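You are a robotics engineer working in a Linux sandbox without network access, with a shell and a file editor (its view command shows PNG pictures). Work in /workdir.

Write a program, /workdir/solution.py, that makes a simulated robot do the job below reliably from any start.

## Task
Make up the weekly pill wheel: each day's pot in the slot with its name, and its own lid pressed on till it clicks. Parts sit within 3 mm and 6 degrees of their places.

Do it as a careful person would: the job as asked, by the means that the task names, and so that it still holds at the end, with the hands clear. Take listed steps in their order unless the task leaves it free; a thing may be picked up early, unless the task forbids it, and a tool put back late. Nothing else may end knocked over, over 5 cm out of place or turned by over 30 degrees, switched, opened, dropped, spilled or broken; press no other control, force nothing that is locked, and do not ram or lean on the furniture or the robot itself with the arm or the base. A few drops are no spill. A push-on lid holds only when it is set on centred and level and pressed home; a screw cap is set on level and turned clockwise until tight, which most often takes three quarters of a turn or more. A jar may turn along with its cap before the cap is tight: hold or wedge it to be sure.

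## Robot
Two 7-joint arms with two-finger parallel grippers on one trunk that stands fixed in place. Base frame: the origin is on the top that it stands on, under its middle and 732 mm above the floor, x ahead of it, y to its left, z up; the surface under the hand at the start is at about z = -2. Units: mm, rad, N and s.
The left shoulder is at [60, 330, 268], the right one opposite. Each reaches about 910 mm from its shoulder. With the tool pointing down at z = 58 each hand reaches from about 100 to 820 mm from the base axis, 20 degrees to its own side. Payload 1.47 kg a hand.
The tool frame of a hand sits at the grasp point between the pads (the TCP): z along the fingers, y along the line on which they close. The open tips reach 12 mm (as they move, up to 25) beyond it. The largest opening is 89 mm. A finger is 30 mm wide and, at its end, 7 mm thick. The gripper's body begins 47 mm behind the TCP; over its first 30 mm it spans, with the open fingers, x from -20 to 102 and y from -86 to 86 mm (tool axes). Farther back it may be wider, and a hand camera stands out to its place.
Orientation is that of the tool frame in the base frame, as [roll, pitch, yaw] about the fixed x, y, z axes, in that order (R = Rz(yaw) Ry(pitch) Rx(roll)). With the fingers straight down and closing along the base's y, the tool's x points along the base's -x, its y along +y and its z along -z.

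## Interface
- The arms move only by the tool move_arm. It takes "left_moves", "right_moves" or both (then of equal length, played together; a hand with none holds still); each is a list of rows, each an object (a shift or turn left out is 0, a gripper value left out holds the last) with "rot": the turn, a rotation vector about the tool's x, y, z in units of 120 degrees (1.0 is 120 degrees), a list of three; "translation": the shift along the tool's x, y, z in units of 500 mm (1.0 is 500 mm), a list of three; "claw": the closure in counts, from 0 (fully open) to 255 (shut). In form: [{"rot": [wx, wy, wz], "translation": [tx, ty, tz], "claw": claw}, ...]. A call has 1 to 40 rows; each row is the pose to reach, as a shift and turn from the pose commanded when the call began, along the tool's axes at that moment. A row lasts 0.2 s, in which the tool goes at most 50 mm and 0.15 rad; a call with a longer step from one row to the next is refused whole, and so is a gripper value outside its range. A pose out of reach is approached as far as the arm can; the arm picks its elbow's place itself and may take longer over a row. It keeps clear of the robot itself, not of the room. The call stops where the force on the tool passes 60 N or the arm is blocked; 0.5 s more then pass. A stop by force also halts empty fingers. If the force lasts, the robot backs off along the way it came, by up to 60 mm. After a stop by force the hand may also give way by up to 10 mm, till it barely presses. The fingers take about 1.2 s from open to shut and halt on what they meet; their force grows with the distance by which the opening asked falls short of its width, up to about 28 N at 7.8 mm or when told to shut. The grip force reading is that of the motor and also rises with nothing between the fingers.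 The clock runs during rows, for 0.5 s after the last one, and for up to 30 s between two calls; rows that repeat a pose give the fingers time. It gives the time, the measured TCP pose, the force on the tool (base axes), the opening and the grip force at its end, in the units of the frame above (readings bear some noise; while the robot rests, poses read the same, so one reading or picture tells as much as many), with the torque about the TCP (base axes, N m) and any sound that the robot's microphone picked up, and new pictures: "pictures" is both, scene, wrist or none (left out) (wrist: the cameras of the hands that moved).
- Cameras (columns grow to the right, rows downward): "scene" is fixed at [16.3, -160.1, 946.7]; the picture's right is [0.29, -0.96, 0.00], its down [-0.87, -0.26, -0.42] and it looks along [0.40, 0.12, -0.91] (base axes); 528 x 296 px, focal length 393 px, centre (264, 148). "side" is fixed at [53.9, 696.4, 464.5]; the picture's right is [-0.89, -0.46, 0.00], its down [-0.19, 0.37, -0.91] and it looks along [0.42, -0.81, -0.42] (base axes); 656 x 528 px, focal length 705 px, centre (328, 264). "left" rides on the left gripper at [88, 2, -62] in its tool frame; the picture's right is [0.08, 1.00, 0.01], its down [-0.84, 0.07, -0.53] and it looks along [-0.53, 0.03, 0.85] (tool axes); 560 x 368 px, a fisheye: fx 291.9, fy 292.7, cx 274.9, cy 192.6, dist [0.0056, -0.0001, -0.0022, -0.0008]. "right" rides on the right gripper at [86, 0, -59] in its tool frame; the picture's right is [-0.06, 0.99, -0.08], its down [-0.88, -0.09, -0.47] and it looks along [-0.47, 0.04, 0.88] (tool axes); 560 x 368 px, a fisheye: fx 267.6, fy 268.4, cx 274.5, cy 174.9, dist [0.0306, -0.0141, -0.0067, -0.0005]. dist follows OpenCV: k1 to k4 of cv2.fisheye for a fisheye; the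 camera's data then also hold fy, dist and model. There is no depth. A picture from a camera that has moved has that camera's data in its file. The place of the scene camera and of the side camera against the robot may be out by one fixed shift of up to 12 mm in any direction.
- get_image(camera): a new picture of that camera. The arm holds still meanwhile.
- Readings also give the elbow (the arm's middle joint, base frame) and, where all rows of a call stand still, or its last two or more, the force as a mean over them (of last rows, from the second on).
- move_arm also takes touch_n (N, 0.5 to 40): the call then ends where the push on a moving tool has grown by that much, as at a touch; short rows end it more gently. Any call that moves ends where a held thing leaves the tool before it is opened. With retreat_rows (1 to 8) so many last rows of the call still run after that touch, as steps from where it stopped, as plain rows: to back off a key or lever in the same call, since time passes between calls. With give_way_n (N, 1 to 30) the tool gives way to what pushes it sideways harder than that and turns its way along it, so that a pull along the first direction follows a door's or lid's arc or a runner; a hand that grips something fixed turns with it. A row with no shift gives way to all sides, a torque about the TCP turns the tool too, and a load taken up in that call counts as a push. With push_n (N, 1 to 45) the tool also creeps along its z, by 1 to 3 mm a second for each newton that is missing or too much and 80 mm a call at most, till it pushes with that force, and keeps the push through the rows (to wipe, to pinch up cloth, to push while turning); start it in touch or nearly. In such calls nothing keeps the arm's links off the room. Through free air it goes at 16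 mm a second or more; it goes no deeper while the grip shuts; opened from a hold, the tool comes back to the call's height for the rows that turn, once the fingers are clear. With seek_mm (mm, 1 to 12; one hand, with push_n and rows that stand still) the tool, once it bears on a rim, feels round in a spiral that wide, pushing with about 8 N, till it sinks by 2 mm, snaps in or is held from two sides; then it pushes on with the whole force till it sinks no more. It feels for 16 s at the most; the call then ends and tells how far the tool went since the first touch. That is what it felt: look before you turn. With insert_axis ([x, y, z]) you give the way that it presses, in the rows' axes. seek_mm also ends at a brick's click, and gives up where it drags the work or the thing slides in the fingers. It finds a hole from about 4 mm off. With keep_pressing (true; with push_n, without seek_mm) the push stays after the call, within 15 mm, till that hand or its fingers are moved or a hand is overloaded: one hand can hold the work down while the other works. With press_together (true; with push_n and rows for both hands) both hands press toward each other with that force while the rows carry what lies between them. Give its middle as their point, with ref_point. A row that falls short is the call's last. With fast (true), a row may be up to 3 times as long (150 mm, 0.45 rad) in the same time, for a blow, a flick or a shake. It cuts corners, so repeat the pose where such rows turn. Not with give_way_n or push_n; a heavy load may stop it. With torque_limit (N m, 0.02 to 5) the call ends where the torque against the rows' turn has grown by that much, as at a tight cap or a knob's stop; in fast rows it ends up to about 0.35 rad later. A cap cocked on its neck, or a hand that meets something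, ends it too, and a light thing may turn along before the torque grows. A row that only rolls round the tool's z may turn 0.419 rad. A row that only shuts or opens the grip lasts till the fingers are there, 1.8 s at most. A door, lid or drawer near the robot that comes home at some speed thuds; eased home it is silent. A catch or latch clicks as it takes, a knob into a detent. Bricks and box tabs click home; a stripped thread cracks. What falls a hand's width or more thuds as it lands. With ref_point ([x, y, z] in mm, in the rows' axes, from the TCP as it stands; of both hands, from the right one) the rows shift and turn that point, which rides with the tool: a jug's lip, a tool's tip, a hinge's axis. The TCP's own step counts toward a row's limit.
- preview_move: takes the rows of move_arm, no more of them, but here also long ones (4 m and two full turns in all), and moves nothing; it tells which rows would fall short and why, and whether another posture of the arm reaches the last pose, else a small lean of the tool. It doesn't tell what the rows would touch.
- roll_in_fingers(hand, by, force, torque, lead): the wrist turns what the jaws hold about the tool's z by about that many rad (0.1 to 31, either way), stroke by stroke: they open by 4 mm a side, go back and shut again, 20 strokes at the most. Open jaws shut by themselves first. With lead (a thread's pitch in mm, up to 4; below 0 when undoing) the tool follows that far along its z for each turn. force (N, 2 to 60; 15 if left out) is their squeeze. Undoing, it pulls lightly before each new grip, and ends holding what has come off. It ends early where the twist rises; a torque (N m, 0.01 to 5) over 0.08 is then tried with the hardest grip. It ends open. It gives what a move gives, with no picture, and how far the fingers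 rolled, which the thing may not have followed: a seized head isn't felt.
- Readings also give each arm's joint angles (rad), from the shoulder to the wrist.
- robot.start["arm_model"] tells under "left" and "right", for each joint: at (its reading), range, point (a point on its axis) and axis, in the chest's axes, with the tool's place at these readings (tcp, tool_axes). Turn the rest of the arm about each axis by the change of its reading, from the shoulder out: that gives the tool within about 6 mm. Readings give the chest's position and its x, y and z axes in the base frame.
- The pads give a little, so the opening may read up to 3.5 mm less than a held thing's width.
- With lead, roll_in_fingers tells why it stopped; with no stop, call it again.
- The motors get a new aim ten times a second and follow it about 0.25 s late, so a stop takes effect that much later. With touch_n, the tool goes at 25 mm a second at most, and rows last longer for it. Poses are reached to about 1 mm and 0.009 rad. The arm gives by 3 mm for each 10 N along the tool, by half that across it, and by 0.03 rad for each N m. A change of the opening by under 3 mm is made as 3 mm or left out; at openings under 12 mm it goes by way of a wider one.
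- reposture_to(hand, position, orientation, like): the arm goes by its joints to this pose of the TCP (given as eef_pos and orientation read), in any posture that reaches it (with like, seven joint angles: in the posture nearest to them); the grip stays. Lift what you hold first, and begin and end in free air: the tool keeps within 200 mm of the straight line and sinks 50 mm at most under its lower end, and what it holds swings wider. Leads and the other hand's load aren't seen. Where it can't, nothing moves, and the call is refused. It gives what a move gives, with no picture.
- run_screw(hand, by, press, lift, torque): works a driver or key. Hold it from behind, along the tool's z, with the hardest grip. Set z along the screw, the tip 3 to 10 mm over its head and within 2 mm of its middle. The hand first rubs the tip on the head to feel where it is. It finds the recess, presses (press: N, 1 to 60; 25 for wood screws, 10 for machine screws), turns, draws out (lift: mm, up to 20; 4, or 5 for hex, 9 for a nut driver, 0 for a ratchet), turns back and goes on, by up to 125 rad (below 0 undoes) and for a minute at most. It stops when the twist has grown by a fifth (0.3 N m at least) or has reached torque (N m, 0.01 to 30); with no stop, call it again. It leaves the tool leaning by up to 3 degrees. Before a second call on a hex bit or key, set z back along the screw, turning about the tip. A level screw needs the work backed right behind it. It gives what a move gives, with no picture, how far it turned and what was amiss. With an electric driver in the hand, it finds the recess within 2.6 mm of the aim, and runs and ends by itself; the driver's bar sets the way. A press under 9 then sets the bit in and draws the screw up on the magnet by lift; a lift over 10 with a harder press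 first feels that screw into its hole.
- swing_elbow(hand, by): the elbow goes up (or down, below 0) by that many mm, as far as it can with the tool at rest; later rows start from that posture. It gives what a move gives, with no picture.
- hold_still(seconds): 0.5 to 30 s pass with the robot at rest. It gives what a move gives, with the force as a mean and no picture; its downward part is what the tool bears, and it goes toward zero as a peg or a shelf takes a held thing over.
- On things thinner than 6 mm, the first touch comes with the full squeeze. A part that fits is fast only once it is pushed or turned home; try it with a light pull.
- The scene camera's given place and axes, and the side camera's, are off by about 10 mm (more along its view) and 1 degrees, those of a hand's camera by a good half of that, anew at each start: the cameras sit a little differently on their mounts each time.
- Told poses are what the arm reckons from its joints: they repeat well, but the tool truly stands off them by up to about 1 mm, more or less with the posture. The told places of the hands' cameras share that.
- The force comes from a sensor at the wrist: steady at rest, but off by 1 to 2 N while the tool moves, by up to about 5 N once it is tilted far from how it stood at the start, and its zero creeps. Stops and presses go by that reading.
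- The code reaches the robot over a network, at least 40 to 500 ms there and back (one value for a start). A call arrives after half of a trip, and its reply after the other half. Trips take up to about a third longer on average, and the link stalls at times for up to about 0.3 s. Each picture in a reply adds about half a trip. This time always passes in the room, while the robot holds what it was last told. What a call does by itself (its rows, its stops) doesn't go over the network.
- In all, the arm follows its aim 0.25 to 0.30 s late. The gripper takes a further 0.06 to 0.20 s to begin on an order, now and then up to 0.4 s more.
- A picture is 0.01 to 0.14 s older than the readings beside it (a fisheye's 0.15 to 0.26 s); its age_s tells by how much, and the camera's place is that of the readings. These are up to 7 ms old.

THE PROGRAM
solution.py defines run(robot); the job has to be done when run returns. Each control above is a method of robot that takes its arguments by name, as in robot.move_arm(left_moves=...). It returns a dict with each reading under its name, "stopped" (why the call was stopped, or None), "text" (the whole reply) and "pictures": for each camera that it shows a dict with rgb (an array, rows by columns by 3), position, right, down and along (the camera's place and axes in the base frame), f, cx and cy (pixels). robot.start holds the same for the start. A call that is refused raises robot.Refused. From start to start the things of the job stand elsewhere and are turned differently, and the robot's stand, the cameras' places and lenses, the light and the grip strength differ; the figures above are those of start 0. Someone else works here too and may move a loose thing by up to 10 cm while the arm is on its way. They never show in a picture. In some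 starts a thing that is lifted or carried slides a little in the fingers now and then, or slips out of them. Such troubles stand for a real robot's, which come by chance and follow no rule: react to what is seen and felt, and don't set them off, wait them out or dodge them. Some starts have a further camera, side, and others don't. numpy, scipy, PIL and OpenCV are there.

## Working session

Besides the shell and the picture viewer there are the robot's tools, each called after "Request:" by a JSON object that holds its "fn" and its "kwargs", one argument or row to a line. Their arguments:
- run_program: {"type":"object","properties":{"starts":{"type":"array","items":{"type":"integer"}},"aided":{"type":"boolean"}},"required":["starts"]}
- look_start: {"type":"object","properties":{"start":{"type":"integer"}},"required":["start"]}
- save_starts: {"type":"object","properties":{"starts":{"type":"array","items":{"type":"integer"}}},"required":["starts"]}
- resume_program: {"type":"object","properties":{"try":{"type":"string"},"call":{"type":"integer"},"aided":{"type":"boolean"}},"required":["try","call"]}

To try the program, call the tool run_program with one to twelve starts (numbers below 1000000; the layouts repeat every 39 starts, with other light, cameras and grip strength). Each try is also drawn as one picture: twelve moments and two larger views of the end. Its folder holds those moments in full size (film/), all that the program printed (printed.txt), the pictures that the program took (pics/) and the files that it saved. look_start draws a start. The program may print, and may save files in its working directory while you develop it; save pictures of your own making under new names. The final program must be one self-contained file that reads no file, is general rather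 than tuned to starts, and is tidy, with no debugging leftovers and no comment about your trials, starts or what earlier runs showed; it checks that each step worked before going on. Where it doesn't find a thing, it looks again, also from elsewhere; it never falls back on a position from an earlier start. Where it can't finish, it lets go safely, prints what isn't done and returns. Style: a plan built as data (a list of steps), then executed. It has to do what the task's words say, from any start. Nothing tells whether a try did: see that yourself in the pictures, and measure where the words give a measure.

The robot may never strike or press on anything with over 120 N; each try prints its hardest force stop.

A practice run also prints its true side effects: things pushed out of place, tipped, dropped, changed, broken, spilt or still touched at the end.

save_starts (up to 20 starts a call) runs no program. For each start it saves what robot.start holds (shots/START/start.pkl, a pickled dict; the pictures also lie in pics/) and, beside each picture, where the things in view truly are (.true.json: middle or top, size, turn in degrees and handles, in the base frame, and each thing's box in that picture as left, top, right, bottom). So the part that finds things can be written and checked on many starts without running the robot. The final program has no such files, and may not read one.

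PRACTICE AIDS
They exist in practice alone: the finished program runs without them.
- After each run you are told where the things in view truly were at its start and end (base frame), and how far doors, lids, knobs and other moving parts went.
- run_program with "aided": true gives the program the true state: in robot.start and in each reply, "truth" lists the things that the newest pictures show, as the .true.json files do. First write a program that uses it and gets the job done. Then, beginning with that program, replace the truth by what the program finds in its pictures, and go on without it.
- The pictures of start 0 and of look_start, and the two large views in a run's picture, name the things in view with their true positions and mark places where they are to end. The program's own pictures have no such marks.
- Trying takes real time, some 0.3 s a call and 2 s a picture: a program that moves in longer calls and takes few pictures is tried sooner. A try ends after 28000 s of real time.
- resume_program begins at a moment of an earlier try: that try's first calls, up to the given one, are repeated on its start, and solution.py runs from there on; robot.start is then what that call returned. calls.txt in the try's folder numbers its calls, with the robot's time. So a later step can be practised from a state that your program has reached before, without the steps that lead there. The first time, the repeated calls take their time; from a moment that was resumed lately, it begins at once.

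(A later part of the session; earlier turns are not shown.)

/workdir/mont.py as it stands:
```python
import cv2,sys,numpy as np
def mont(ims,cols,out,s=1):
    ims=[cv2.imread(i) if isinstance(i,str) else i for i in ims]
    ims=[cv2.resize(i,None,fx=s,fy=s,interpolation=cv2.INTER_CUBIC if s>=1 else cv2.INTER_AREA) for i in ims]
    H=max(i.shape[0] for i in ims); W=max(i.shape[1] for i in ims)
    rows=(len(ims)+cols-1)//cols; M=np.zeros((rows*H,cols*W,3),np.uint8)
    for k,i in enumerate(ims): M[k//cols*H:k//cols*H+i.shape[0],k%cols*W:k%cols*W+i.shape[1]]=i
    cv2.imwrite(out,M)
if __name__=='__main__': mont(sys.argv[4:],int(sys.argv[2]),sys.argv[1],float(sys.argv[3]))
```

View /workdir/v/a.png

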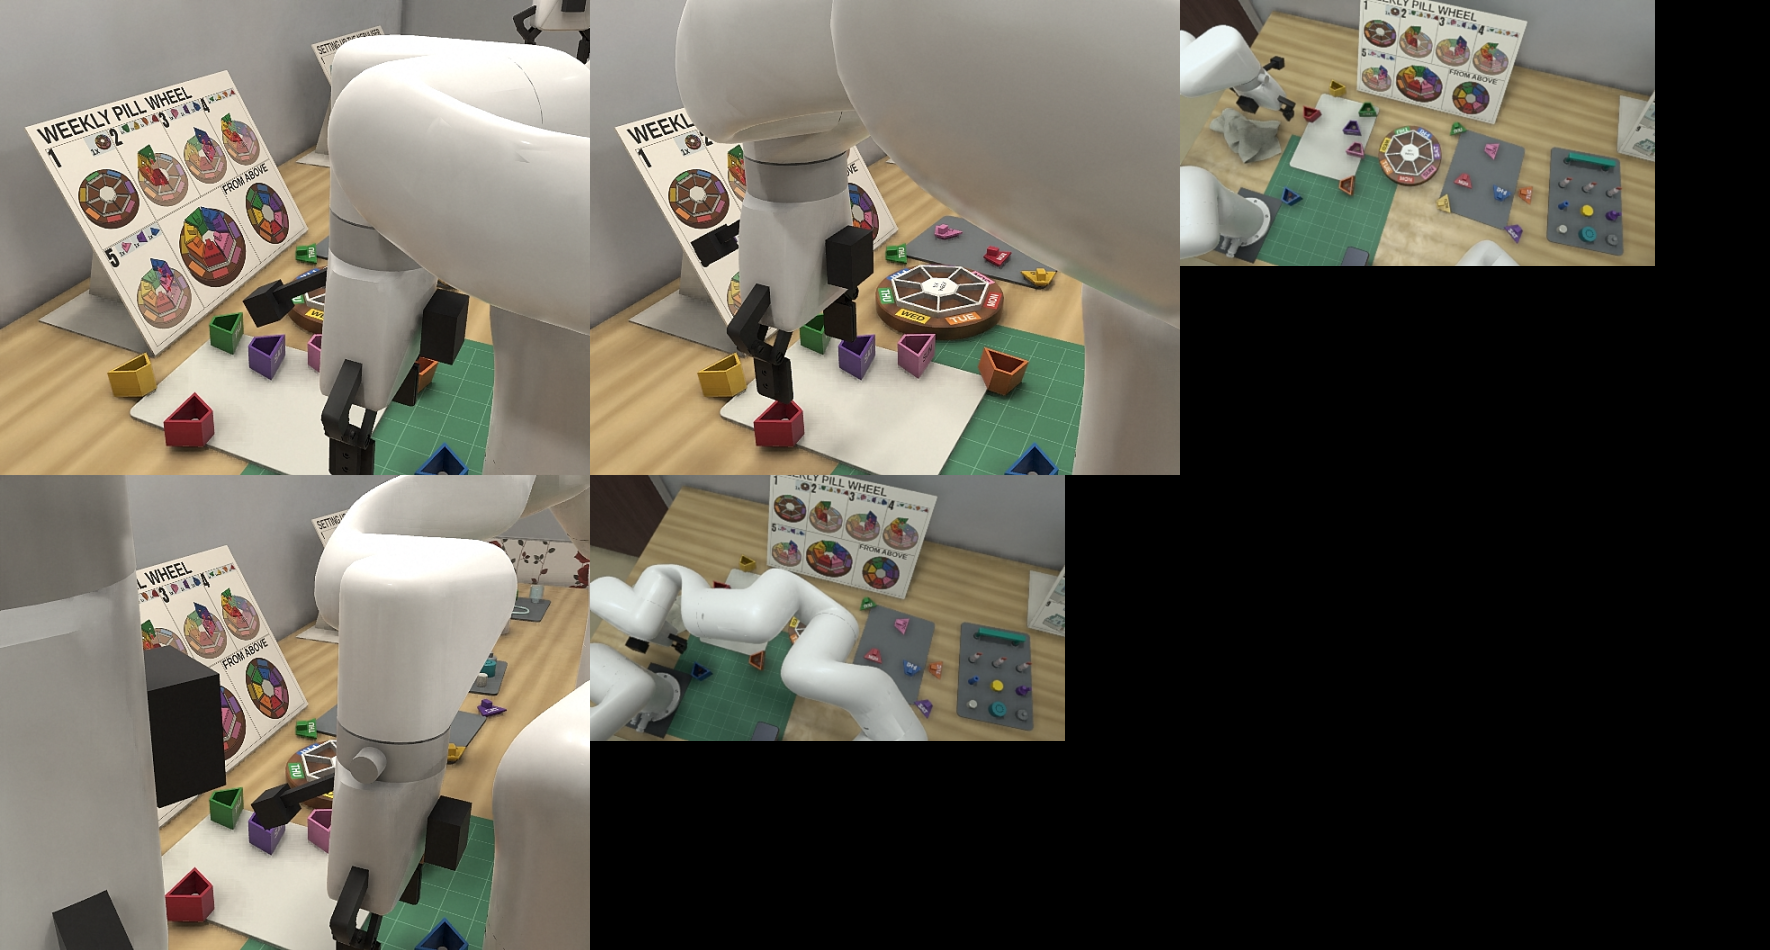

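```bash
cd /workdir && ls -la . src dev runs && cat build.sh && cat src/10_geometry.py
```

```text
.:
total 88
drwxr-xr-x 10 agent agent  4096 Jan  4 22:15 .
drwxr-xr-x 22 root  root   4096 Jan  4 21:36 ..
drwxr-xr-x  2 agent agent  4096 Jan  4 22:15 __pycache__
-rwxr-xr-x  1 agent agent    70 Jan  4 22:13 build.sh
drwxr-xr-x  2 agent agent  4096 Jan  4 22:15 dev
-rw-r--r--  1 agent agent   581 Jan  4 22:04 mont.py
drwxr-xr-x  2 agent agent  4096 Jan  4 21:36 pics
drwxr-xr-x  5 agent agent  4096 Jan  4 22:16 runs
drwxr-xr-x 41 agent agent  4096 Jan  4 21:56 shots
-rw-r--r--  1 agent agent 31251 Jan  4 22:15 solution.py
drwxr-xr-x  2 agent agent  4096 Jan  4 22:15 src
drwxr-xr-x  3 agent agent  4096 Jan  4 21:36 start0
-rw-r--r--  1 agent agent   836 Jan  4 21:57 stats.py
-rw-r--r--  1 agent agent   292 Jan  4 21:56 tools_view.py
drwxr-xr-x  2 agent agent  4096 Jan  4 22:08 v

dev:
total 52
drwxr-xr-x  2 agent agent 4096 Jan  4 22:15 .
drwxr-xr-x 10 agent agent 4096 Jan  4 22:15 ..
-rw-r--r--  1 agent agent  898 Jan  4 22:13 common.py
-rw-r--r--  1 agent agent  977 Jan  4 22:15 devlog.py
-rw-r--r--  1 agent agent 5239 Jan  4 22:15 exp1.py
-rw-r--r--  1 agent agent 3595 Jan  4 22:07 geo0.py
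-rw-r--r--  1 agent agent 2509 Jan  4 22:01 lib0.py
-rw-r--r--  1 agent agent 2989 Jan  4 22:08 meas_pot.py
-rw-r--r--  1 agent agent 2151 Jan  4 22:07 meas_wheel.py
-rw-r--r--  1 agent agent 1178 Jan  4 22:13 t1.py
-rw-r--r--  1 agent agent 1518 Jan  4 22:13 t2.py
-rw-r--r--  1 agent agent  616 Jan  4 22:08 xw.npy

runs:
total 20
drwxr-xr-x  5 agent agent 4096 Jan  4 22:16 .
drwxr-xr-x 10 agent agent 4096 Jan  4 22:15 ..
drwxr-xr-x  4 agent agent 4096 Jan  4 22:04 003_start0
drwxr-xr-x  4 agent agent 4096 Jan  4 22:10 004_start0
drwxr-xr-x  4 agent agent 4096 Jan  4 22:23 005_start17

src:
total 36
drwxr-xr-x  2 agent agent  4096 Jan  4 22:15 .
drwxr-xr-x 10 agent agent  4096 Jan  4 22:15 ..
-rw-r--r--  1 agent agent  9215 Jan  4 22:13 10_geometry.py
-rw-r--r--  1 agent agent 12245 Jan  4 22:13 20_vision.py
-rw-r--r--  1 agent agent  3575 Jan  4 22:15 40_motion.py
#!/bin/bash
cat "$@" > solution.py; python3 -m py_compile solution.py
"""Makes up the weekly pill wheel: every pot into its day's slot, then every lid onto its pot.

The hand cameras are calibrated on the wheel, the parts are found by fitting their known shapes to
the pictures, and every grasp, insertion and click is checked before the next step begins.
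Lengths are in mm, angles in rad; poses are 4 x 4 matrices in the base frame.
"""
import itertools
import math
from dataclasses import dataclass, field
from functools import lru_cache

import cv2
import numpy as np
from scipy import ndimage
from scipy.optimize import least_squares, linear_sum_assignment
from scipy.spatial.transform import Rotation

DAYS = ("Monday", "Tuesday", "Wednesday", "Thursday", "Friday", "Saturday", "Sunday")
DAY_RGB = np.array([(160, 40, 45), (185, 95, 40), (185, 150, 35), (40, 115, 55),
                    (35, 75, 150), (90, 55, 135), (190, 110, 150)], np.float32)

# Shapes at scale 1. A part's origin is the middle of the plane where pot and lid meet; its x points
# to the long side and its z up. The wheel's origin is the middle of the slots' floor, x to Monday.
SECTOR = 2 * math.pi / 7
HALF_DEPTH, HALF_WIDTH, POT_HEIGHT, WALL = 17.0, 18.3, 32.0, 3.0
PLUG, PLATE, KNOB_TOP, KNOB_X, KNOB_HALF = 6.0, 3.0, 15.6, -5.5, (8.4, 5.9)
DISC_RADIUS, DISC_HEIGHT, FRAME_HEIGHT = 90.0, 24.0, 10.0
HUB, SLOT_MIDDLE, RIM_INNER, RIM_OUTER = 25.5, 43.1, 60.7, 64.3
LABEL_INNER, LABEL_OUTER, LABEL_HALF = 67.0, 84.7, 22.1

UP = np.array([0.0, 0.0, 1.0])
inv = np.linalg.inv
norm = np.linalg.norm


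class Trouble(Exception):
    """A step did not work out; the message says how."""


# ---------------------------------------------------------------------------------------- geometry

def wrap(angle):
    return (angle + math.pi) % (2 * math.pi) - math.pi


def unit(vectors):
    return vectors / (norm(vectors, axis=-1, keepdims=True) + 1e-9)


def azimuth(vector):
    return math.atan2(vector[1], vector[0])


def frame(axes=np.eye(3), origin=(0, 0, 0)):
    pose = np.eye(4)
    pose[:3, :3], pose[:3, 3] = axes, origin
    return pose


def shift(x=0.0, y=0.0, z=0.0):
    return frame(origin=(x, y, z))


def turn(x=0.0, y=0.0, z=0.0):
    return frame(cv2.Rodrigues(np.array([x, y, z], float))[0])


def twist(six):
    return shift(*six[:3]) @ turn(*six[3:])


def untwist(pose):
    return np.r_[pose[:3, 3], Rotation.from_matrix(pose[:3, :3]).as_rotvec()]


def carry_points(pose, points):
    return np.asarray(points) @ pose[:3, :3].T + pose[:3, 3]


def tilt_of(pose):
    return math.acos(np.clip(pose[2, 2], -1, 1))


def pointing_down(position, heading):
    """The tool pose with the fingers straight down and the camera on the side given by heading."""
    return shift(*position) @ turn(z=heading) @ turn(x=math.pi)


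class Prism:
    """A convex upright prism over an anticlockwise outline."""

    def __init__(self, outline, bottom, top):
        self.outline, self.bottom, self.top = np.array(outline, float), bottom, top
        run = np.roll(self.outline, -1, 0) - self.outline
        sides = unit(np.c_[run[:, 1], -run[:, 0], np.zeros(len(run))])
        self.normals = np.vstack([sides, UP, -UP])
        self.offsets = np.r_[(sides[:, :2] * self.outline).sum(1), top, -bottom]
        self.corners = np.array([(*p, z) for z in (bottom, top) for p in self.outline])

    def edges(self):
        """Each edge in the form that Shape takes."""
        count = len(self.outline)
        for i in range(count):
            a, b, side = self.outline[i], self.outline[(i + 1) % count], self.normals[i]
            yield (*a, self.top), (*b, self.top), side, UP, None
            yield (*a, self.bottom), (*b, self.bottom), side, -UP, None
            if self.top - self.bottom > 5:
                yield (*a, self.bottom), (*a, self.top), side, self.normals[(i - 1) % count], None

    def hides(self, points, eye, margin):
        room = self.offsets + margin - points @ self.normals.T
        pace = (eye - points) @ self.normals.T
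        hit = room / np.where(abs(pace) < 1e-9, 1e-9, pace)
        return np.where(pace < 0, hit, 0).max(1) < np.where(pace >= 0, hit, 1).min(1)

    def distance(self, points):
        return (points @ self.normals.T - self.offsets).max(-1)


def box(x0, x1, y0, y1, z0, z1):
    return Prism([(x0, y0), (x1, y0), (x1, y1), (x0, y1)], z0, z1)


def trapezoid(inset=0.0):
    depth, width = HALF_DEPTH - inset, HALF_WIDTH - inset / math.cos(SECTOR / 2)
    flare = depth * math.tan(SECTOR / 2)
    return np.array([(-depth, flare - width), (depth, -flare - width),
                     (depth, width + flare), (-depth, width - flare)])


def along_outline(outline, height, step):
    return np.array([(*(a + (b - a) * t), height) for a, b in zip(outline, np.roll(outline, -1, 0))
                     for t in np.linspace(0.1, 0.9, max(2, int(norm(b - a) / step)))])


def chroma(rgb):
    """Colour without brightness: the length tells the saturation, the direction the hue."""
    axes = np.array([[2, -1, -1], [0, 3 ** 0.5, -3 ** 0.5]], np.float32).T / 6 ** 0.5
    return rgb @ axes / (rgb.mean(-1, keepdims=True) + 12)


class Shape:
    """Points along a thing's edges, with what a picture should show across each of them.

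    An edge is (start, end, normal, normal, inside), where inside is the way in which (brightness,
    chroma) changes on stepping onto the thing, or None for the thing's own colour.
    """

    def __init__(self, edges, solids, scale, step, skin=()):
        rows = []
        for a, b, first, second, inside in edges:
            a, b = np.array(a, float), np.array(b, float)
            length = norm(b - a)
            for t in np.linspace(1.2 / length, 1 - 1.2 / length, max(2, int(length / step))):
                rows.append([(a + (b - a) * t) * scale, (b - a) / length, first, second,
                             np.zeros(3) if inside is None else inside])
        self.points, self.tangents, self.first, self.second, self.inside = np.array(rows).swapaxes(0, 1)
        self.tinted = ~self.inside.any(1)
        self.solids = [Prism(s.outline * scale, s.bottom * scale, s.top * scale) for s in solids]
        self.corners = np.vstack([s.corners for s in self.solids])
        self.skin = np.array(skin) * scale


BRIGHT = np.array([1.0, 0.0, 0.0])


def marking(a, b, inside, steepness=0.2):
    """An edge that is seen from above, with the outside on the right of the way from a to b."""
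    out = unit(np.cross(np.subtract(b, a), UP))
    return a, b, unit(UP + 0.01 * out), unit(UP + steepness * out), inside


@lru_cache(maxsize=None)
def shape_of(kind, scale):
    if kind == "pot":
        body = Prism(trapezoid(), -POT_HEIGHT, 0)
        mouth = np.c_[trapezoid(WALL), np.zeros(4)]
        edges = [*body.edges(), *(marking(mouth[i], mouth[i - 1], BRIGHT, 0) for i in range(4))]
        return Shape(edges, [body], scale, 2.0, along_outline(trapezoid(WALL / 2), 0, 3))
    if kind == "lid":
        plate, plug = Prism(trapezoid(), 0, PLATE), Prism(trapezoid(WALL + 1), -PLUG, 0)
        knob = box(KNOB_X - KNOB_HALF[0], KNOB_X + KNOB_HALF[0], -KNOB_HALF[1], KNOB_HALF[1], PLATE, KNOB_TOP)
        edges = [*plate.edges(), *(edge for edge in knob.edges() if edge[3][2] > -1)]
        return Shape(edges, [plate, knob, plug], scale, 2.0, along_outline(trapezoid(2.0), PLATE, 3))
    edges, solids, ridge = [], [], FRAME_HEIGHT - 1.4
    for day in range(7):
        slot, spoke = turn(z=-day * SECTOR)[:3, :3], turn(z=(0.5 - day) * SECTOR)[:3, :3]
        label = unit(np.r_[0.5, unit(chroma(DAY_RGB[day]))])
        for axes, a, b, inside, steepness in (
                (slot, (LABEL_OUTER, 4 - LABEL_HALF, 0), (LABEL_OUTER, LABEL_HALF - 4, 0), label, 0),
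                (slot, (LABEL_INNER, -LABEL_HALF, 0), (LABEL_OUTER, -LABEL_HALF, 0), label, 0),
                (slot, (LABEL_OUTER, LABEL_HALF, 0), (LABEL_INNER, LABEL_HALF, 0), label, 0),
                (slot, (RIM_INNER, 25, ridge), (RIM_INNER, -25, ridge), BRIGHT, 0.9),
                (slot, (RIM_OUTER, -28, ridge), (RIM_OUTER, 28, ridge), BRIGHT, 0.9),
                (slot, (HUB, -10, ridge - 1.1), (HUB, 10, ridge - 1.1), BRIGHT, 0.9),
                (spoke, (31, -1.6, ridge), (64, -1.6, ridge), BRIGHT, 0.9),
                (spoke, (64, 1.6, ridge), (31, 1.6, ridge), BRIGHT, 0.9)):
            edges.append(marking(axes @ a, axes @ b, inside, steepness))
        wall = [(r, side * r * math.tan(SECTOR / 2), 0)
                for r, side in ((RIM_INNER, -1), (RIM_OUTER, -1), (RIM_OUTER, 1), (RIM_INNER, 1))]
        solids.append(Prism((wall @ slot.T)[:, :2], 0, ridge))
    return Shape(edges, solids, scale, 2.5)


def tip_reach(gap):
    """How far the fingertips stand beyond the TCP at this opening."""
    return float(np.interp(gap, (0, 10, 20, 30, 42, 54, 70, 89), (24.3, 24.9, 25.1, 24.8, 23.8, 22.2, 18.6, 12)))


def finger_solids(gap):
    """Pads, ribs and knuckles in the tool frame."""
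    tip, solids = tip_reach(gap), []
    for side in (-1, 1):
        for half, thick, low, high in ((15, 6.5, 45, 0), (8, 13, 45, 2), (15, 42, 75, 45)):
            y0, y1 = sorted((side * gap / 2, side * (gap / 2 + thick)))
            solids.append(box(-half, half, y0, y1, tip - low, tip - high))
    return solids
```

```bash
cd /workdir && cat src/20_vision.py
```

```text
# ------------------------------------------------------------------------------------------ vision

@dataclass
class Camera:
    """What has been learnt about a camera: the error of its told place, and its colour cast."""
    mount: np.ndarray = field(default_factory=lambda: np.eye(4))
    gains: np.ndarray = field(default_factory=lambda: np.ones(3, np.float32))


class View:
    """One picture with its lens model. blockers are (pose, solids) of what stands in the way."""

    def __init__(self, picture, camera, blockers=()):
        u, _, vt = np.linalg.svd(np.column_stack([picture["right"], picture["down"], picture["along"]]))
        self.told = frame(u @ vt, picture["position"])
        self.camera, self.blockers = camera, list(blockers)
        self.focal = np.array([picture["f"], picture.get("fy", picture["f"])])
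        self.centre = np.array([picture["cx"], picture["cy"]])
        self.bend = np.r_[1, picture["dist"]][::-1] if picture.get("model") == "fisheye" else None
        self.image = cv2.GaussianBlur(np.asarray(picture["rgb"], np.float32), (0, 0), 0.6)

    @property
    def pose(self):
        return self.told @ self.camera.mount

    @property
    def eye(self):
        return self.pose[:3, 3]

    def project(self, points):
        seen = carry_points(inv(self.pose), points)
        if self.bend is None:
            return seen[..., :2] / np.maximum(seen[..., 2:], 1) * self.focal + self.centre
        off_axis = np.hypot(seen[..., 0], seen[..., 1]) + 1e-9
        angle = np.arctan2(off_axis, seen[..., 2])
        bent = angle * np.polyval(self.bend, np.minimum(angle, 1.3) ** 2)
        return seen[..., :2] * (bent / off_axis)[..., None] * self.focal + self.centre

    def shows(self, pixels):
        size = np.array(self.image.shape[1::-1])
        return (((pixels > 3) & (pixels < size - 4)).all(-1)
                & (norm((pixels - self.centre) / self.focal, axis=-1) < 0.97))

    def unblocked(self, points, others=()):
        free = np.ones(len(points), bool)
        for pose, solids in (*self.blockers, *others):
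            back = inv(pose)
            local, eye = carry_points(back, points), carry_points(back, self.eye)
            for solid in solids:
                free &= ~solid.hides(local, eye, 0.6)
        return free

    def colours(self, pixels):
        pixels = pixels.astype(np.float32)
        flat = pixels if pixels.ndim == 3 else pixels[None]
        found = cv2.remap(self.image, flat, None, cv2.INTER_LINEAR, borderMode=cv2.BORDER_REPLICATE)
        return found.reshape(*pixels.shape[:-1], 3) * self.camera.gains

    def pixels_per_mm(self, point):
        return self.focal[0] / norm(point - self.eye)


def appearance(rgb):
    return np.concatenate([0.8 * np.log(rgb.mean(-1, keepdims=True) + 12), chroma(rgb)], -1)


@dataclass
class Profiles:
    """Edge evidence across each visible model point, at half-pixel steps about its expected place."""
    contrast: np.ndarray
    peaks: np.ndarray
    places: np.ndarray
    slopes: np.ndarray
    weights: np.ndarray


def edge_profiles(view, shape, pose, tint, reach, pivot, others):
    eye = carry_points(inv(pose), view.eye)
    sight = unit(eye - shape.points)
    facing = np.sort([(sight * shape.first).sum(1), (sight * shape.second).sum(1)], axis=0)
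    outline = shape.tinted & (facing[0] <= 0)
    seen = (facing[1] > 0) & (outline | (facing[0] > 0.15))
    for solid in shape.solids:
        seen &= ~solid.hides(shape.points, eye, -0.05)
    points = carry_points(pose, shape.points)
    pixels = view.project(points)
    seen &= view.shows(pixels) & view.unblocked(points, others)
    if seen.sum() < 12:
        return None
    points, pixels, outline, axes = points[seen], pixels[seen], outline[seen], pose[:3, :3]
    flow = np.stack([view.project(points + 0.1 * axis) - pixels for axis in np.eye(3)], -1) * 10
    along = unit(np.einsum("nij,nj->ni", flow, shape.tangents[seen] @ axes.T))
    across = np.c_[along[:, 1], -along[:, 0]]
    outward = np.einsum("nij,nj->ni", flow, (shape.first + shape.second)[seen] @ axes.T)
    outward[~outline] = np.einsum("nij,nj->ni", flow, np.cross(shape.tangents[seen], UP) @ axes.T)[~outline]
    across *= np.sign((across * outward).sum(1) + 1e-9)[:, None]
    steps = np.arange(-2 * reach - 3, 2 * reach + 4) / 2
    line = pixels[:, None] + across[:, None] * steps[None, :, None]
    rgb = sum(view.colours(line + k * along[:, None]) for k in (-1.3, 0, 1.3)) / 3

    look = appearance(rgb)
    change = look[:, :-6] - look[:, 6:]
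    expected = np.where(outline[:, None], np.r_[0, unit(tint)] * 1.3, shape.inside[seen])
    crease = shape.tinted[seen] & ~outline
    unsigned = np.where(crease, 0.7, np.where(outline, 0.2, 0.0))
    contrast = np.maximum(np.einsum("nkc,nc->nk", change, expected), unsigned[:, None] * norm(change, axis=2))
    contrast = contrast ** 2 / (contrast ** 2 + 0.16 ** 2)

    steep = norm(rgb[:, 3:-1] - rgb[:, 1:-3], axis=2)
    before, here, after = steep[:, :-2], steep[:, 1:-1], steep[:, 2:]
    peaks = (here >= before) & (here > after)
    places = steps[3:-3] + peaks * 0.25 * (before - after) / np.minimum(before - 2 * here + after, -1e-6)

    about = pose @ pivot
    push = np.einsum("ni,nij->nj", across, flow) @ about[:3, :3]
    slopes = np.hstack([push, np.cross(carry_points(inv(about), points), push)])
    return Profiles(contrast, peaks, places, slopes, np.where(crease, 0.4, 1.0))


@dataclass
class Fit:
    pose: np.ndarray
    support: float = 0.0
    count: int = 0


def fit_shape(shape, guess, doubt, views, tint=(1.0, 0.0), pivot=np.eye(4), others=()):
    """The pose near guess at which the shape's edges lie on those in the views.

    doubt holds the spreads of the three shifts and three turns, in the frame guess @ pivot. A random
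    search finds the right edges; least squares then settles on them. support (0 to 1) tells how much
    of the expected contrast is there.
    """
    doubt, state, rng = np.array(doubt, float), np.zeros(6), np.random.default_rng(0)

    def pose_at(z):
        return guess @ pivot @ twist(z * doubt) @ inv(pivot)

    def measure(reach):
        found = [edge_profiles(v, shape, pose_at(state), np.asarray(tint), reach, pivot, others) for v in views]
        found = [vars(p).values() for p in found if p is not None]
        return Profiles(*map(np.concatenate, zip(*found))) if found else None

    spread = max(v.pixels_per_mm(guess[:3, 3]) for v in views) * max(doubt[:3].max(), 20 * doubt[3:].max())
    for reach, width in ((int(np.clip(3 * spread, 4, 24)), 1.0), (5, min(0.4, 1.5 / spread))):
        seen = measure(reach)
        if seen is None:
            return Fit(guess)
        mean, root, rows = np.zeros(6), np.eye(6) * width, np.arange(len(seen.slopes))[:, None]
        for blur in np.geomspace(reach / 2.5, 0.8, 6):
            table = ndimage.gaussian_filter1d(seen.contrast, blur, axis=1)
            table[:, [0, -1]] = 0
            tries = mean + rng.standard_normal((500, 6)) @ root.T
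            columns = np.clip(2 * ((seen.slopes * doubt) @ tries.T + reach) + 0.5, 0, 4 * reach).astype(int)
            merit = seen.weights @ table[rows, columns] / seen.weights.sum() - 0.002 * ((state + tries) ** 2).sum(1)
            best = tries[np.argsort(merit)[-25:]]
            mean, root = best[-12:].mean(0), np.linalg.cholesky(1.3 * np.cov(best.T) + 1e-6 * np.eye(6))
        state += mean

    for tolerance in (1.5, 1.0, 0.7, 0.7):
        seen = measure(3)
        if seen is None:
            return Fit(guess)
        merit = seen.contrast * seen.peaks / (1 + (seen.places / (2 * tolerance)) ** 2)
        pick = np.arange(len(merit)), merit.argmax(1)
        miss, strength = seen.places[pick], (seen.contrast * seen.peaks)[pick] * seen.weights
        slopes, step = seen.slopes * doubt, np.zeros(6)
        for _ in range(4):
            trust = strength / (1 + ((miss - slopes @ step) / tolerance) ** 2) ** 2
            step = np.linalg.solve(slopes.T * trust @ slopes + np.eye(6), slopes.T @ (trust * miss) - state)
        state += step
    support = strength @ np.exp(-0.5 * (miss - slopes @ step) ** 2) / seen.weights.sum()
    return Fit(pose_at(state), float(support), len(miss))


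def from_above(view, area, height, cell):
    """The view laid flat on a level plane: colours, where they are valid, and the cells' places."""
    (x0, x1), (y0, y1) = area
    xs, ys = np.meshgrid(np.arange(x0, x1, cell), np.arange(y0, y1, cell))
    points = np.dstack([xs, ys, np.full_like(xs, height)])
    pixels = view.project(points)
    return view.colours(pixels), view.shows(pixels), points


def spot_wheel(views, area, height, scales, filled=()):
    """Matches a drawing of the wheel against the views: (likeness, pose, scale) of the best place."""
    cell = 3.0

    def features(rgb):
        return (appearance(rgb) * (0.7, 1, 1)).astype(np.float32)

    flats = []
    for view in views:
        rgb, valid, points = from_above(view, area, height + FRAME_HEIGHT / 2, cell / 2)
        flat = features(rgb)
        flat = (flat - cv2.GaussianBlur(flat, (0, 0), 12)) * valid[..., None]
        flats.append(cv2.GaussianBlur(flat, (0, 0), 1.6)[::2, ::2].copy())
    xs, ys = np.meshgrid(*[np.arange(-66, 67) * cell / 2] * 2)
    best = (-1.0, None, None)
    for scale, yaw in itertools.product(scales, np.arange(56) * SECTOR / 8):
        day = np.round((yaw - np.arctan2(ys, xs)) / SECTOR)
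        local = (xs + 1j * ys) * np.exp(-1j * (yaw - day * SECTOR)) / scale
        out, side, day = local.real, abs(local.imag), day.astype(int) % 7
        drawing = np.full((*xs.shape, 3), (95, 65, 50), np.float32)
        slot = (out > HUB) & (out < RIM_INNER) & (side < out * math.tan(SECTOR / 2) - 1.8)
        drawing[(out < RIM_OUTER) & ~slot] = 190
        painted = (out > LABEL_INNER) & (out < LABEL_OUTER) & (side < LABEL_HALF) | slot & np.isin(day, filled)
        drawing[painted] = DAY_RGB[day[painted]]
        drawing = features(drawing)
        drawing = (drawing - cv2.GaussianBlur(drawing, (0, 0), 12)) * (abs(local) < DISC_RADIUS - 2)[..., None]
        drawing = cv2.GaussianBlur(drawing, (0, 0), 1.6)[::2, ::2].copy()
        likeness = sum(np.maximum(cv2.matchTemplate(f, drawing, cv2.TM_CCORR_NORMED), 0) for f in flats) / len(flats)
        row, column = np.unravel_index(likeness.argmax(), likeness.shape)
        if likeness[row, column] > best[0]:
            x, y, _ = points[2 * row + 66, 2 * column + 66]
            best = (float(likeness[row, column]), shift(x, y, height) @ turn(z=yaw), scale)
    return best


def calibrate_on_wheel(views, rough):
    """Sets the views' camera right from several looks at the empty wheel: (wheel pose, scale)."""
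    sightings = []
    area = [(c - 140, c + 140) for c in rough[:2, 3]]
    for view in views:
        _, pose, scale = spot_wheel([view], area, rough[2, 3], np.geomspace(0.84, 1.18, 7))
        fit = fit_shape(shape_of("wheel", scale), pose, (3, 3, 4, 0.012, 0.012, 0.04), [view])
        if fit.support > 0.45:
            sightings.append((view, inv(view.pose) @ fit.pose, scale))
    if len(sightings) < len(views) - 1:
        raise Trouble("the wheel was not seen clearly enough to calibrate the camera")

    def misfit(x):
        back, rows = inv(shift(*x[6:9]) @ turn(z=x[9])), [x[:3] / 8, x[3:6] / 0.012]
        for view, seen, scale in sightings:
            placed = view.told @ twist(x[:6]) @ frame(seen[:3, :3], seen[:3, 3] * x[10] / scale)
            rows.append(untwist(back @ placed) / (0.25, 0.25, 0.25, 0.003, 0.003, 0.002))
        return np.concatenate(rows)

    first = sightings[0][0].pose @ sightings[0][1]
    x = least_squares(misfit, np.r_[np.zeros(6), first[:3, 3], azimuth(first[:, 0]), 1.0], x_scale="jac").x
    if abs(misfit(x)).max() > 6:
        raise Trouble("the looks at the wheel do not agree")
    camera, wheel = views[0].camera, shift(*x[6:9]) @ turn(z=x[9])
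    camera.mount = twist(x[:6])
    hub = carry_points(wheel, [(20 * x[10] * math.cos(a), 20 * x[10] * math.sin(a), FRAME_HEIGHT) for a in range(44)])
    white = np.median(np.vstack([view.colours(view.project(hub)) for view in views]), axis=0)
    camera.gains = camera.gains * white.mean() / white
    return wheel, float(x[10])
```

```bash
cd /workdir && cat src/40_motion.py && cat dev/exp1.py && cat dev/devlog.py && cat dev/common.py
```

```text
# ------------------------------------------------------------------------------------------ motion

def heading_of(tool):
    """The tool's turn about the vertical, whatever its lean."""
    return math.atan2(tool[1, 0] + tool[0, 1], tool[0, 0] - tool[1, 1])


def lean_of(tool):
    """The rotation vector (base axes) that takes the tool from straight down to where it points."""
    return untwist(tool @ inv(pointing_down((0, 0, 0), heading_of(tool))))[3:]


def leaned(tool, lean, about=None):
    about = tool[:3, 3] if about is None else about
    return shift(*about) @ turn(*lean) @ shift(*-about) @ tool


def straight(start, goal, step):
    """Poses along the straight line, at most step mm and a row's turn apart."""
    way = untwist(inv(start) @ goal)
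    count = max(1, math.ceil(norm(way[:3]) / step), math.ceil(norm(way[3:]) / 0.12))
    return [start @ twist(way * k / count) for k in range(1, count + 1)]


class Arm:
    """One arm with its gripper and camera."""

    def __init__(self, robot, name):
        self.robot, self.name, self.reply, self.camera = robot, name, robot.start, Camera()
        model = robot.start["arm_model"][name]
        self.column = np.add(model["point"][0], robot.start["chest position"])[:2]
        self.roll_sense = -np.sign(np.dot(model["axis"][6], model["tool_axes"][2]))
        self.side = np.sign(self.column[1])
        self.lens = inv(self.pose) @ View(robot.start["pictures"][name], self.camera).told
        self.sounds = []

    def reading(self, name):
        return np.array(self.reply[f"{self.name}_{name}"], float)

    @property
    def pose(self):
        return frame(Rotation.from_euler("xyz", self.reading("orientation")).as_matrix(), self.reading("eef_pos"))

    @property
    def gap(self):
        return float(self.reading("grip_width"))

    def roll_for(self, tool):
        """How far the camera is turned from pointing away from the column; the wrist ends near +-pi."""
        return wrap(heading_of(tool) - azimuth(tool[:2, 3] - self.column))

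    def rows(self, poses, gap=None):
        back, rows = inv(self.pose), []
        for pose in poses:
            way = untwist(back @ pose)
            rows.append({"translation": (way[:3] / 500).tolist(), "rot": (way[3:] / math.radians(120)).tolist()})
            if gap is not None:
                rows[-1]["claw"] = int(np.clip(round(255 * (1 - gap / 89)), 0, 255))
        return {f"{self.name}_moves": rows}

    def move(self, poses, gap=None, **options):
        """Plays the poses; gives the reason why the arm stopped early, or None."""
        for first in range(0, len(poses), 40):
            self.reply = self.robot.move_arm(**self.rows(poses[first:first + 40], gap), **options)
            if self.reply["stopped"]:
                return self.reply["stopped"]
        return None

    def line(self, goal, step=30.0, gap=None, **options):
        return self.move([*straight(self.pose, goal, step), goal], gap, **options)

    def grip(self, gap):
        self.move([self.pose] * 2, gap)

    def look(self):
        picture = self.robot.get_image(camera=self.name)["pictures"][self.name]
        return View(picture, self.camera, [(self.pose, finger_solids(self.gap))])

    def aiming(self, point, heading, pitch, distance, bearing=(0.0, 0.0)):
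        """The tool pose from which the camera sees point at this distance and bearing off its axis."""
        axes = pointing_down((0, 0, 0), heading) @ turn(y=pitch)
        return shift(*(point - carry_points(axes @ self.lens, distance * unit(np.r_[bearing, 1])))) @ axes


def travel(A,goal,gap=None):
    s=A.pose; a0=azimuth(s[:2,3]-A.column); r0=A.roll_for(s); q=A.roll_sense*A.reading('joint angles')[6]; r0=q+wrap(r0-q); r1=A.roll_for(goal)
    dense=[]
    for t in np.linspace(0,1,300):
        p=s[:3,3]*(1-t)+goal[:3,3]*t
        dense.append(leaned(pointing_down(p,azimuth(p[:2]-A.column)+r0*(1-t)+r1*t),lean_of(s)*(1-t)+lean_of(goal)*t))
    out=[];last=s
    for d in dense:
        w=untwist(inv(last)@d)
        if norm(w[:3])>36 or norm(w[3:])>0.115: out.append(d); last=d
    st=A.move(out+[goal,goal],gap); say(A,'travel',goal,st)
def say(A,what,goal=None,st=None):
    extra={k:v for k,v in A.reply.items() if not k.startswith(('left','right','chest','clock','text','pictures','truth','stopped'))}
    print(A.robot.n,what,'' if goal is None else fmt(inv(goal)@A.pose),'F',fmt(A.reading('force')),'M',fmt(A.reading('wrist_torque')),'gap',A.gap,A.reading('grip_force'),'t',A.reply['clock'],(st or '')[:90],extra or '')
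def settle(A,goal):
    for k in range(2):
        A.move([goal,goal]); say(A,'  settle',goal)
def tpose(t,kind,s):
    return shift(*t['centre'])@turn(z=math.radians(t['yaw']-90))@shift(z=(16 if kind=='pot' else -5)*s)
def calib(A,c):
    az=azimuth(c[:2]-A.column); V=[]
    for side,pitch,dist,b in ((-1,0,300,(.3,-.3)),(-1,.55,170,(0,0)),(-1,0,165,(0,0)),(1,0,165,(0,0)),(1,.55,170,(0,0)),(1,0,300,(.3,-.3))):
        travel(A,A.aiming(c,az+side*A.side*math.pi/2,pitch,dist,b),gap=30); V.append(A.look())
    w,s=calibrate_on_wheel(V,shift(*c)); print('calib',fmt(w),s,fmt(A.camera.mount),A.camera.gains)
    return w,s
def run(robot):
    robot=Logged(robot)
    try:
        T=robot.truth; L=Arm(robot,'left'); R=Arm(robot,'right')
        travel(R,pointing_down((250,-520,290),-2.6+4.2))
        c=np.array(T['pill wheel base']['centre'])+[0,0,7]; print(T['pill wheel base'])
        robot.tag='calib'; W,s=calib(L,c); A=L; table=W[2,3]-24*s
        placed={}
        for kind,day in (('pot',1),('pot',3),('pot',2),('pot',4),('lid',3),('lid',4)):
            name=DAYS[day].lower()+' '+kind; robot.tag=name; print('=====',name,T[name]); sh=shape_of(kind,s); tint=chroma(DAY_RGB[day])
            P=tpose(T[name],kind,s); slot=lambda W: W@turn(z=-day*SECTOR)@shift(SLOT_MIDDLE*s,0,POT_HEIGHT*s)
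            if kind=='pot': G=[(pointing_down(((17-1.5)*s,0,24.5-15),h),3*s) for h in (math.pi/2,-math.pi/2)]; extra=3.2
            else: G=[(pointing_down((KNOB_X*s,0,25+3*s+1.5),h),12*s) for h in (0,math.pi)]; extra=7
            g,width=min(G,key=lambda g:max(abs(A.roll_for(P@g[0])),abs(A.roll_for(slot(W)@g[0])))+(9 if P[0,3]>450 and (P@g[0])[0,0]>0.3 else 0))
            travel(A,shift(z=130-(P@g)[2,3])@P@g@shift(x=-30),gap=width+extra); v1=A.look()
            f=fit_shape(sh,P,(2,2,2,.03,.03,.05),[v1],tint); print('fit1',fmt(inv(P)@f.pose),f.support); P1=f.pose
            pre=P1@g@shift(z=-27); A.line(pre); say(A,'pre',pre); v2=A.look()
            f=fit_shape(sh,P1,(2,2,2,.03,.03,.05),[v1,v2],tint); print('fit2',fmt(inv(P)@f.pose),f.support); P=f.pose
            pre=P@g@shift(z=-18); A.line(pre); say(A,'pre',pre); settle(A,pre)
            st=A.line(P@g,4,touch_n=5); say(A,'down',P@g,st); A.look()
            A.grip(0); say(A,'grip',P@g); hold=inv(A.pose)@P
            up=shift(z=table+(66+32*s if kind=='pot' else 82+6)-P[2,3])@A.pose; A.line(up,20); say(A,'lift',up)
            v=A.look(); f=fit_shape(sh,A.pose@hold,(1,1,1,.02,.02,.02),[v],tint); print('inhand',fmt(g@inv(A.pose)@f.pose),'expected',fmt(g@hold),f.support)
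            over=slot(W)@g; over[2,3]=up[2,3]; travel(A,over); v=A.look()
            f=fit_shape(sh,A.pose@hold,(1,1,1,.02,.02,.02),[v],tint); print('inhand',fmt(g@inv(A.pose)@f.pose),f.support); hold=inv(A.pose)@f.pose
            others=[(f.pose,sh.solids)]+[(p,shape_of(k[0],s).solids) for k,p in placed.items()]
            fw=fit_shape(shape_of('wheel',s),W,(2,2,.5,.002,.002,.03),[v],others=others); print('wheel',fmt(inv(W)@fw.pose),fw.support); W=shift(*fw.pose[:3,3])@turn(z=azimuth(fw.pose[:,0]))
            S=slot(W)
            if kind=='lid':
                fp=fit_shape(shape_of('pot',s),S,(.7,.7,.3,.003,.003,.02),[v],tint,others=[(f.pose,sh.solids)]+[(p,shape_of(k[0],s).solids) for k,p in placed.items() if k!=('pot',day)]); print('pot',fmt(inv(S)@fp.pose),fp.support,fp.count); S=fp.pose
            goal=S@inv(hold); pre=shift(z=(10 if kind=='pot' else 6)+4)@goal
            st=A.line(pre,5,touch_n=6); say(A,'entry',pre,st); settle(A,pre); A.look()
            st=A.line(shift(z=-2)@goal,1.5,touch_n=5); say(A,'insert',goal,st)
            if kind=='lid':
                for F in (10,20,30,44):
                    st=A.move([A.pose]*6,push_n=F); say(A,'push %d'%F,goal,st)
                    if 'click' in A.reply['text']: print(A.reply['text']); break
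            A.look()
            A.grip(width+extra); say(A,'open',goal); up=A.pose.copy(); up[2,3]=130; A.line(up,15); say(A,'up',up); v=A.look(); placed[kind,day]=S
            f=fit_shape(sh,S,(1,1,2,.03,.03,.03),[v],tint,others=[(p,shape_of(k[0],s).solids) for k,p in placed.items() if k!=(kind,day)]); print('check',fmt(inv(S)@f.pose),f.support,T[name],T['pill wheel base'])
        robot.get_image(camera='side')
    finally: robot.save()
import pickle, time
class Logged:
    def __init__(s,robot): s.r=robot; s.start=robot.start; s.Refused=robot.Refused; s.log=[]; s.n=0; s.last=robot.start; s.tag=''; s.truth={}; s.note(robot.start)
    def note(s,r):
        for t in r.get('truth') or []: s.truth[t['name']]=t
    def __getattr__(s,name):
        def f(**kw):
            s.n+=1; r=getattr(s.r,name)(**kw); s.note(r)
            if 'clock' in r: s.last=r
            for cam,p in (r.get('pictures') or {}).items():
                p=dict(p); p['rgb']=cv2.imencode('.png',np.asarray(p['rgb']))[1]
                s.log.append(dict(n=s.n,tag=s.tag,cam=cam,pic=p,truth=r.get('truth'),last={k:v for k,v in s.last.items() if k not in('pictures','truth','text','arm_model')}))
            return r
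        return f
    def save(s): pickle.dump(s.log,open('log.pkl','wb'))
def fmt(v): 
    v=np.array(v,float)
    if v.shape==(4,4): v=untwist(v)*[1,1,1,57.3,57.3,57.3]
    return '['+' '.join('%.2f'%a for a in v)+']'
import sys,pickle,glob,time
sys.path.insert(0,'/workdir')
from mont import mont
for f in sorted(glob.glob('/workdir/src/[1-4]*.py')): exec(compile(open(f).read(),f,'exec'))
def draw(view,items,s=3,crop=None,half=60):
    im=cv2.resize(np.clip(view.image,0,255).astype(np.uint8)[...,::-1],None,fx=s,fy=s,interpolation=cv2.INTER_CUBIC)
    for it in items:
        shape,pose=it[:2]; col=it[2] if len(it)>2 else (0,255,0)
        eye=carry_points(inv(pose),view.eye); vis=np.ones(len(shape.points),bool)
        for so in shape.solids: vis&=~so.hides(shape.points,eye,-0.05)
        for u in (view.project(carry_points(pose,shape.points[vis]))+.5)*s-.5: cv2.circle(im,tuple(np.round(u*8).astype(int)),6,col,-1,cv2.LINE_AA,3)
    if crop is not None:
        u=view.project(np.array(crop,float))*s
        im=cv2.getRectSubPix(im,(int(2*half*s),int(2*half*s)),(float(u[0]),float(u[1])))
    return im
```

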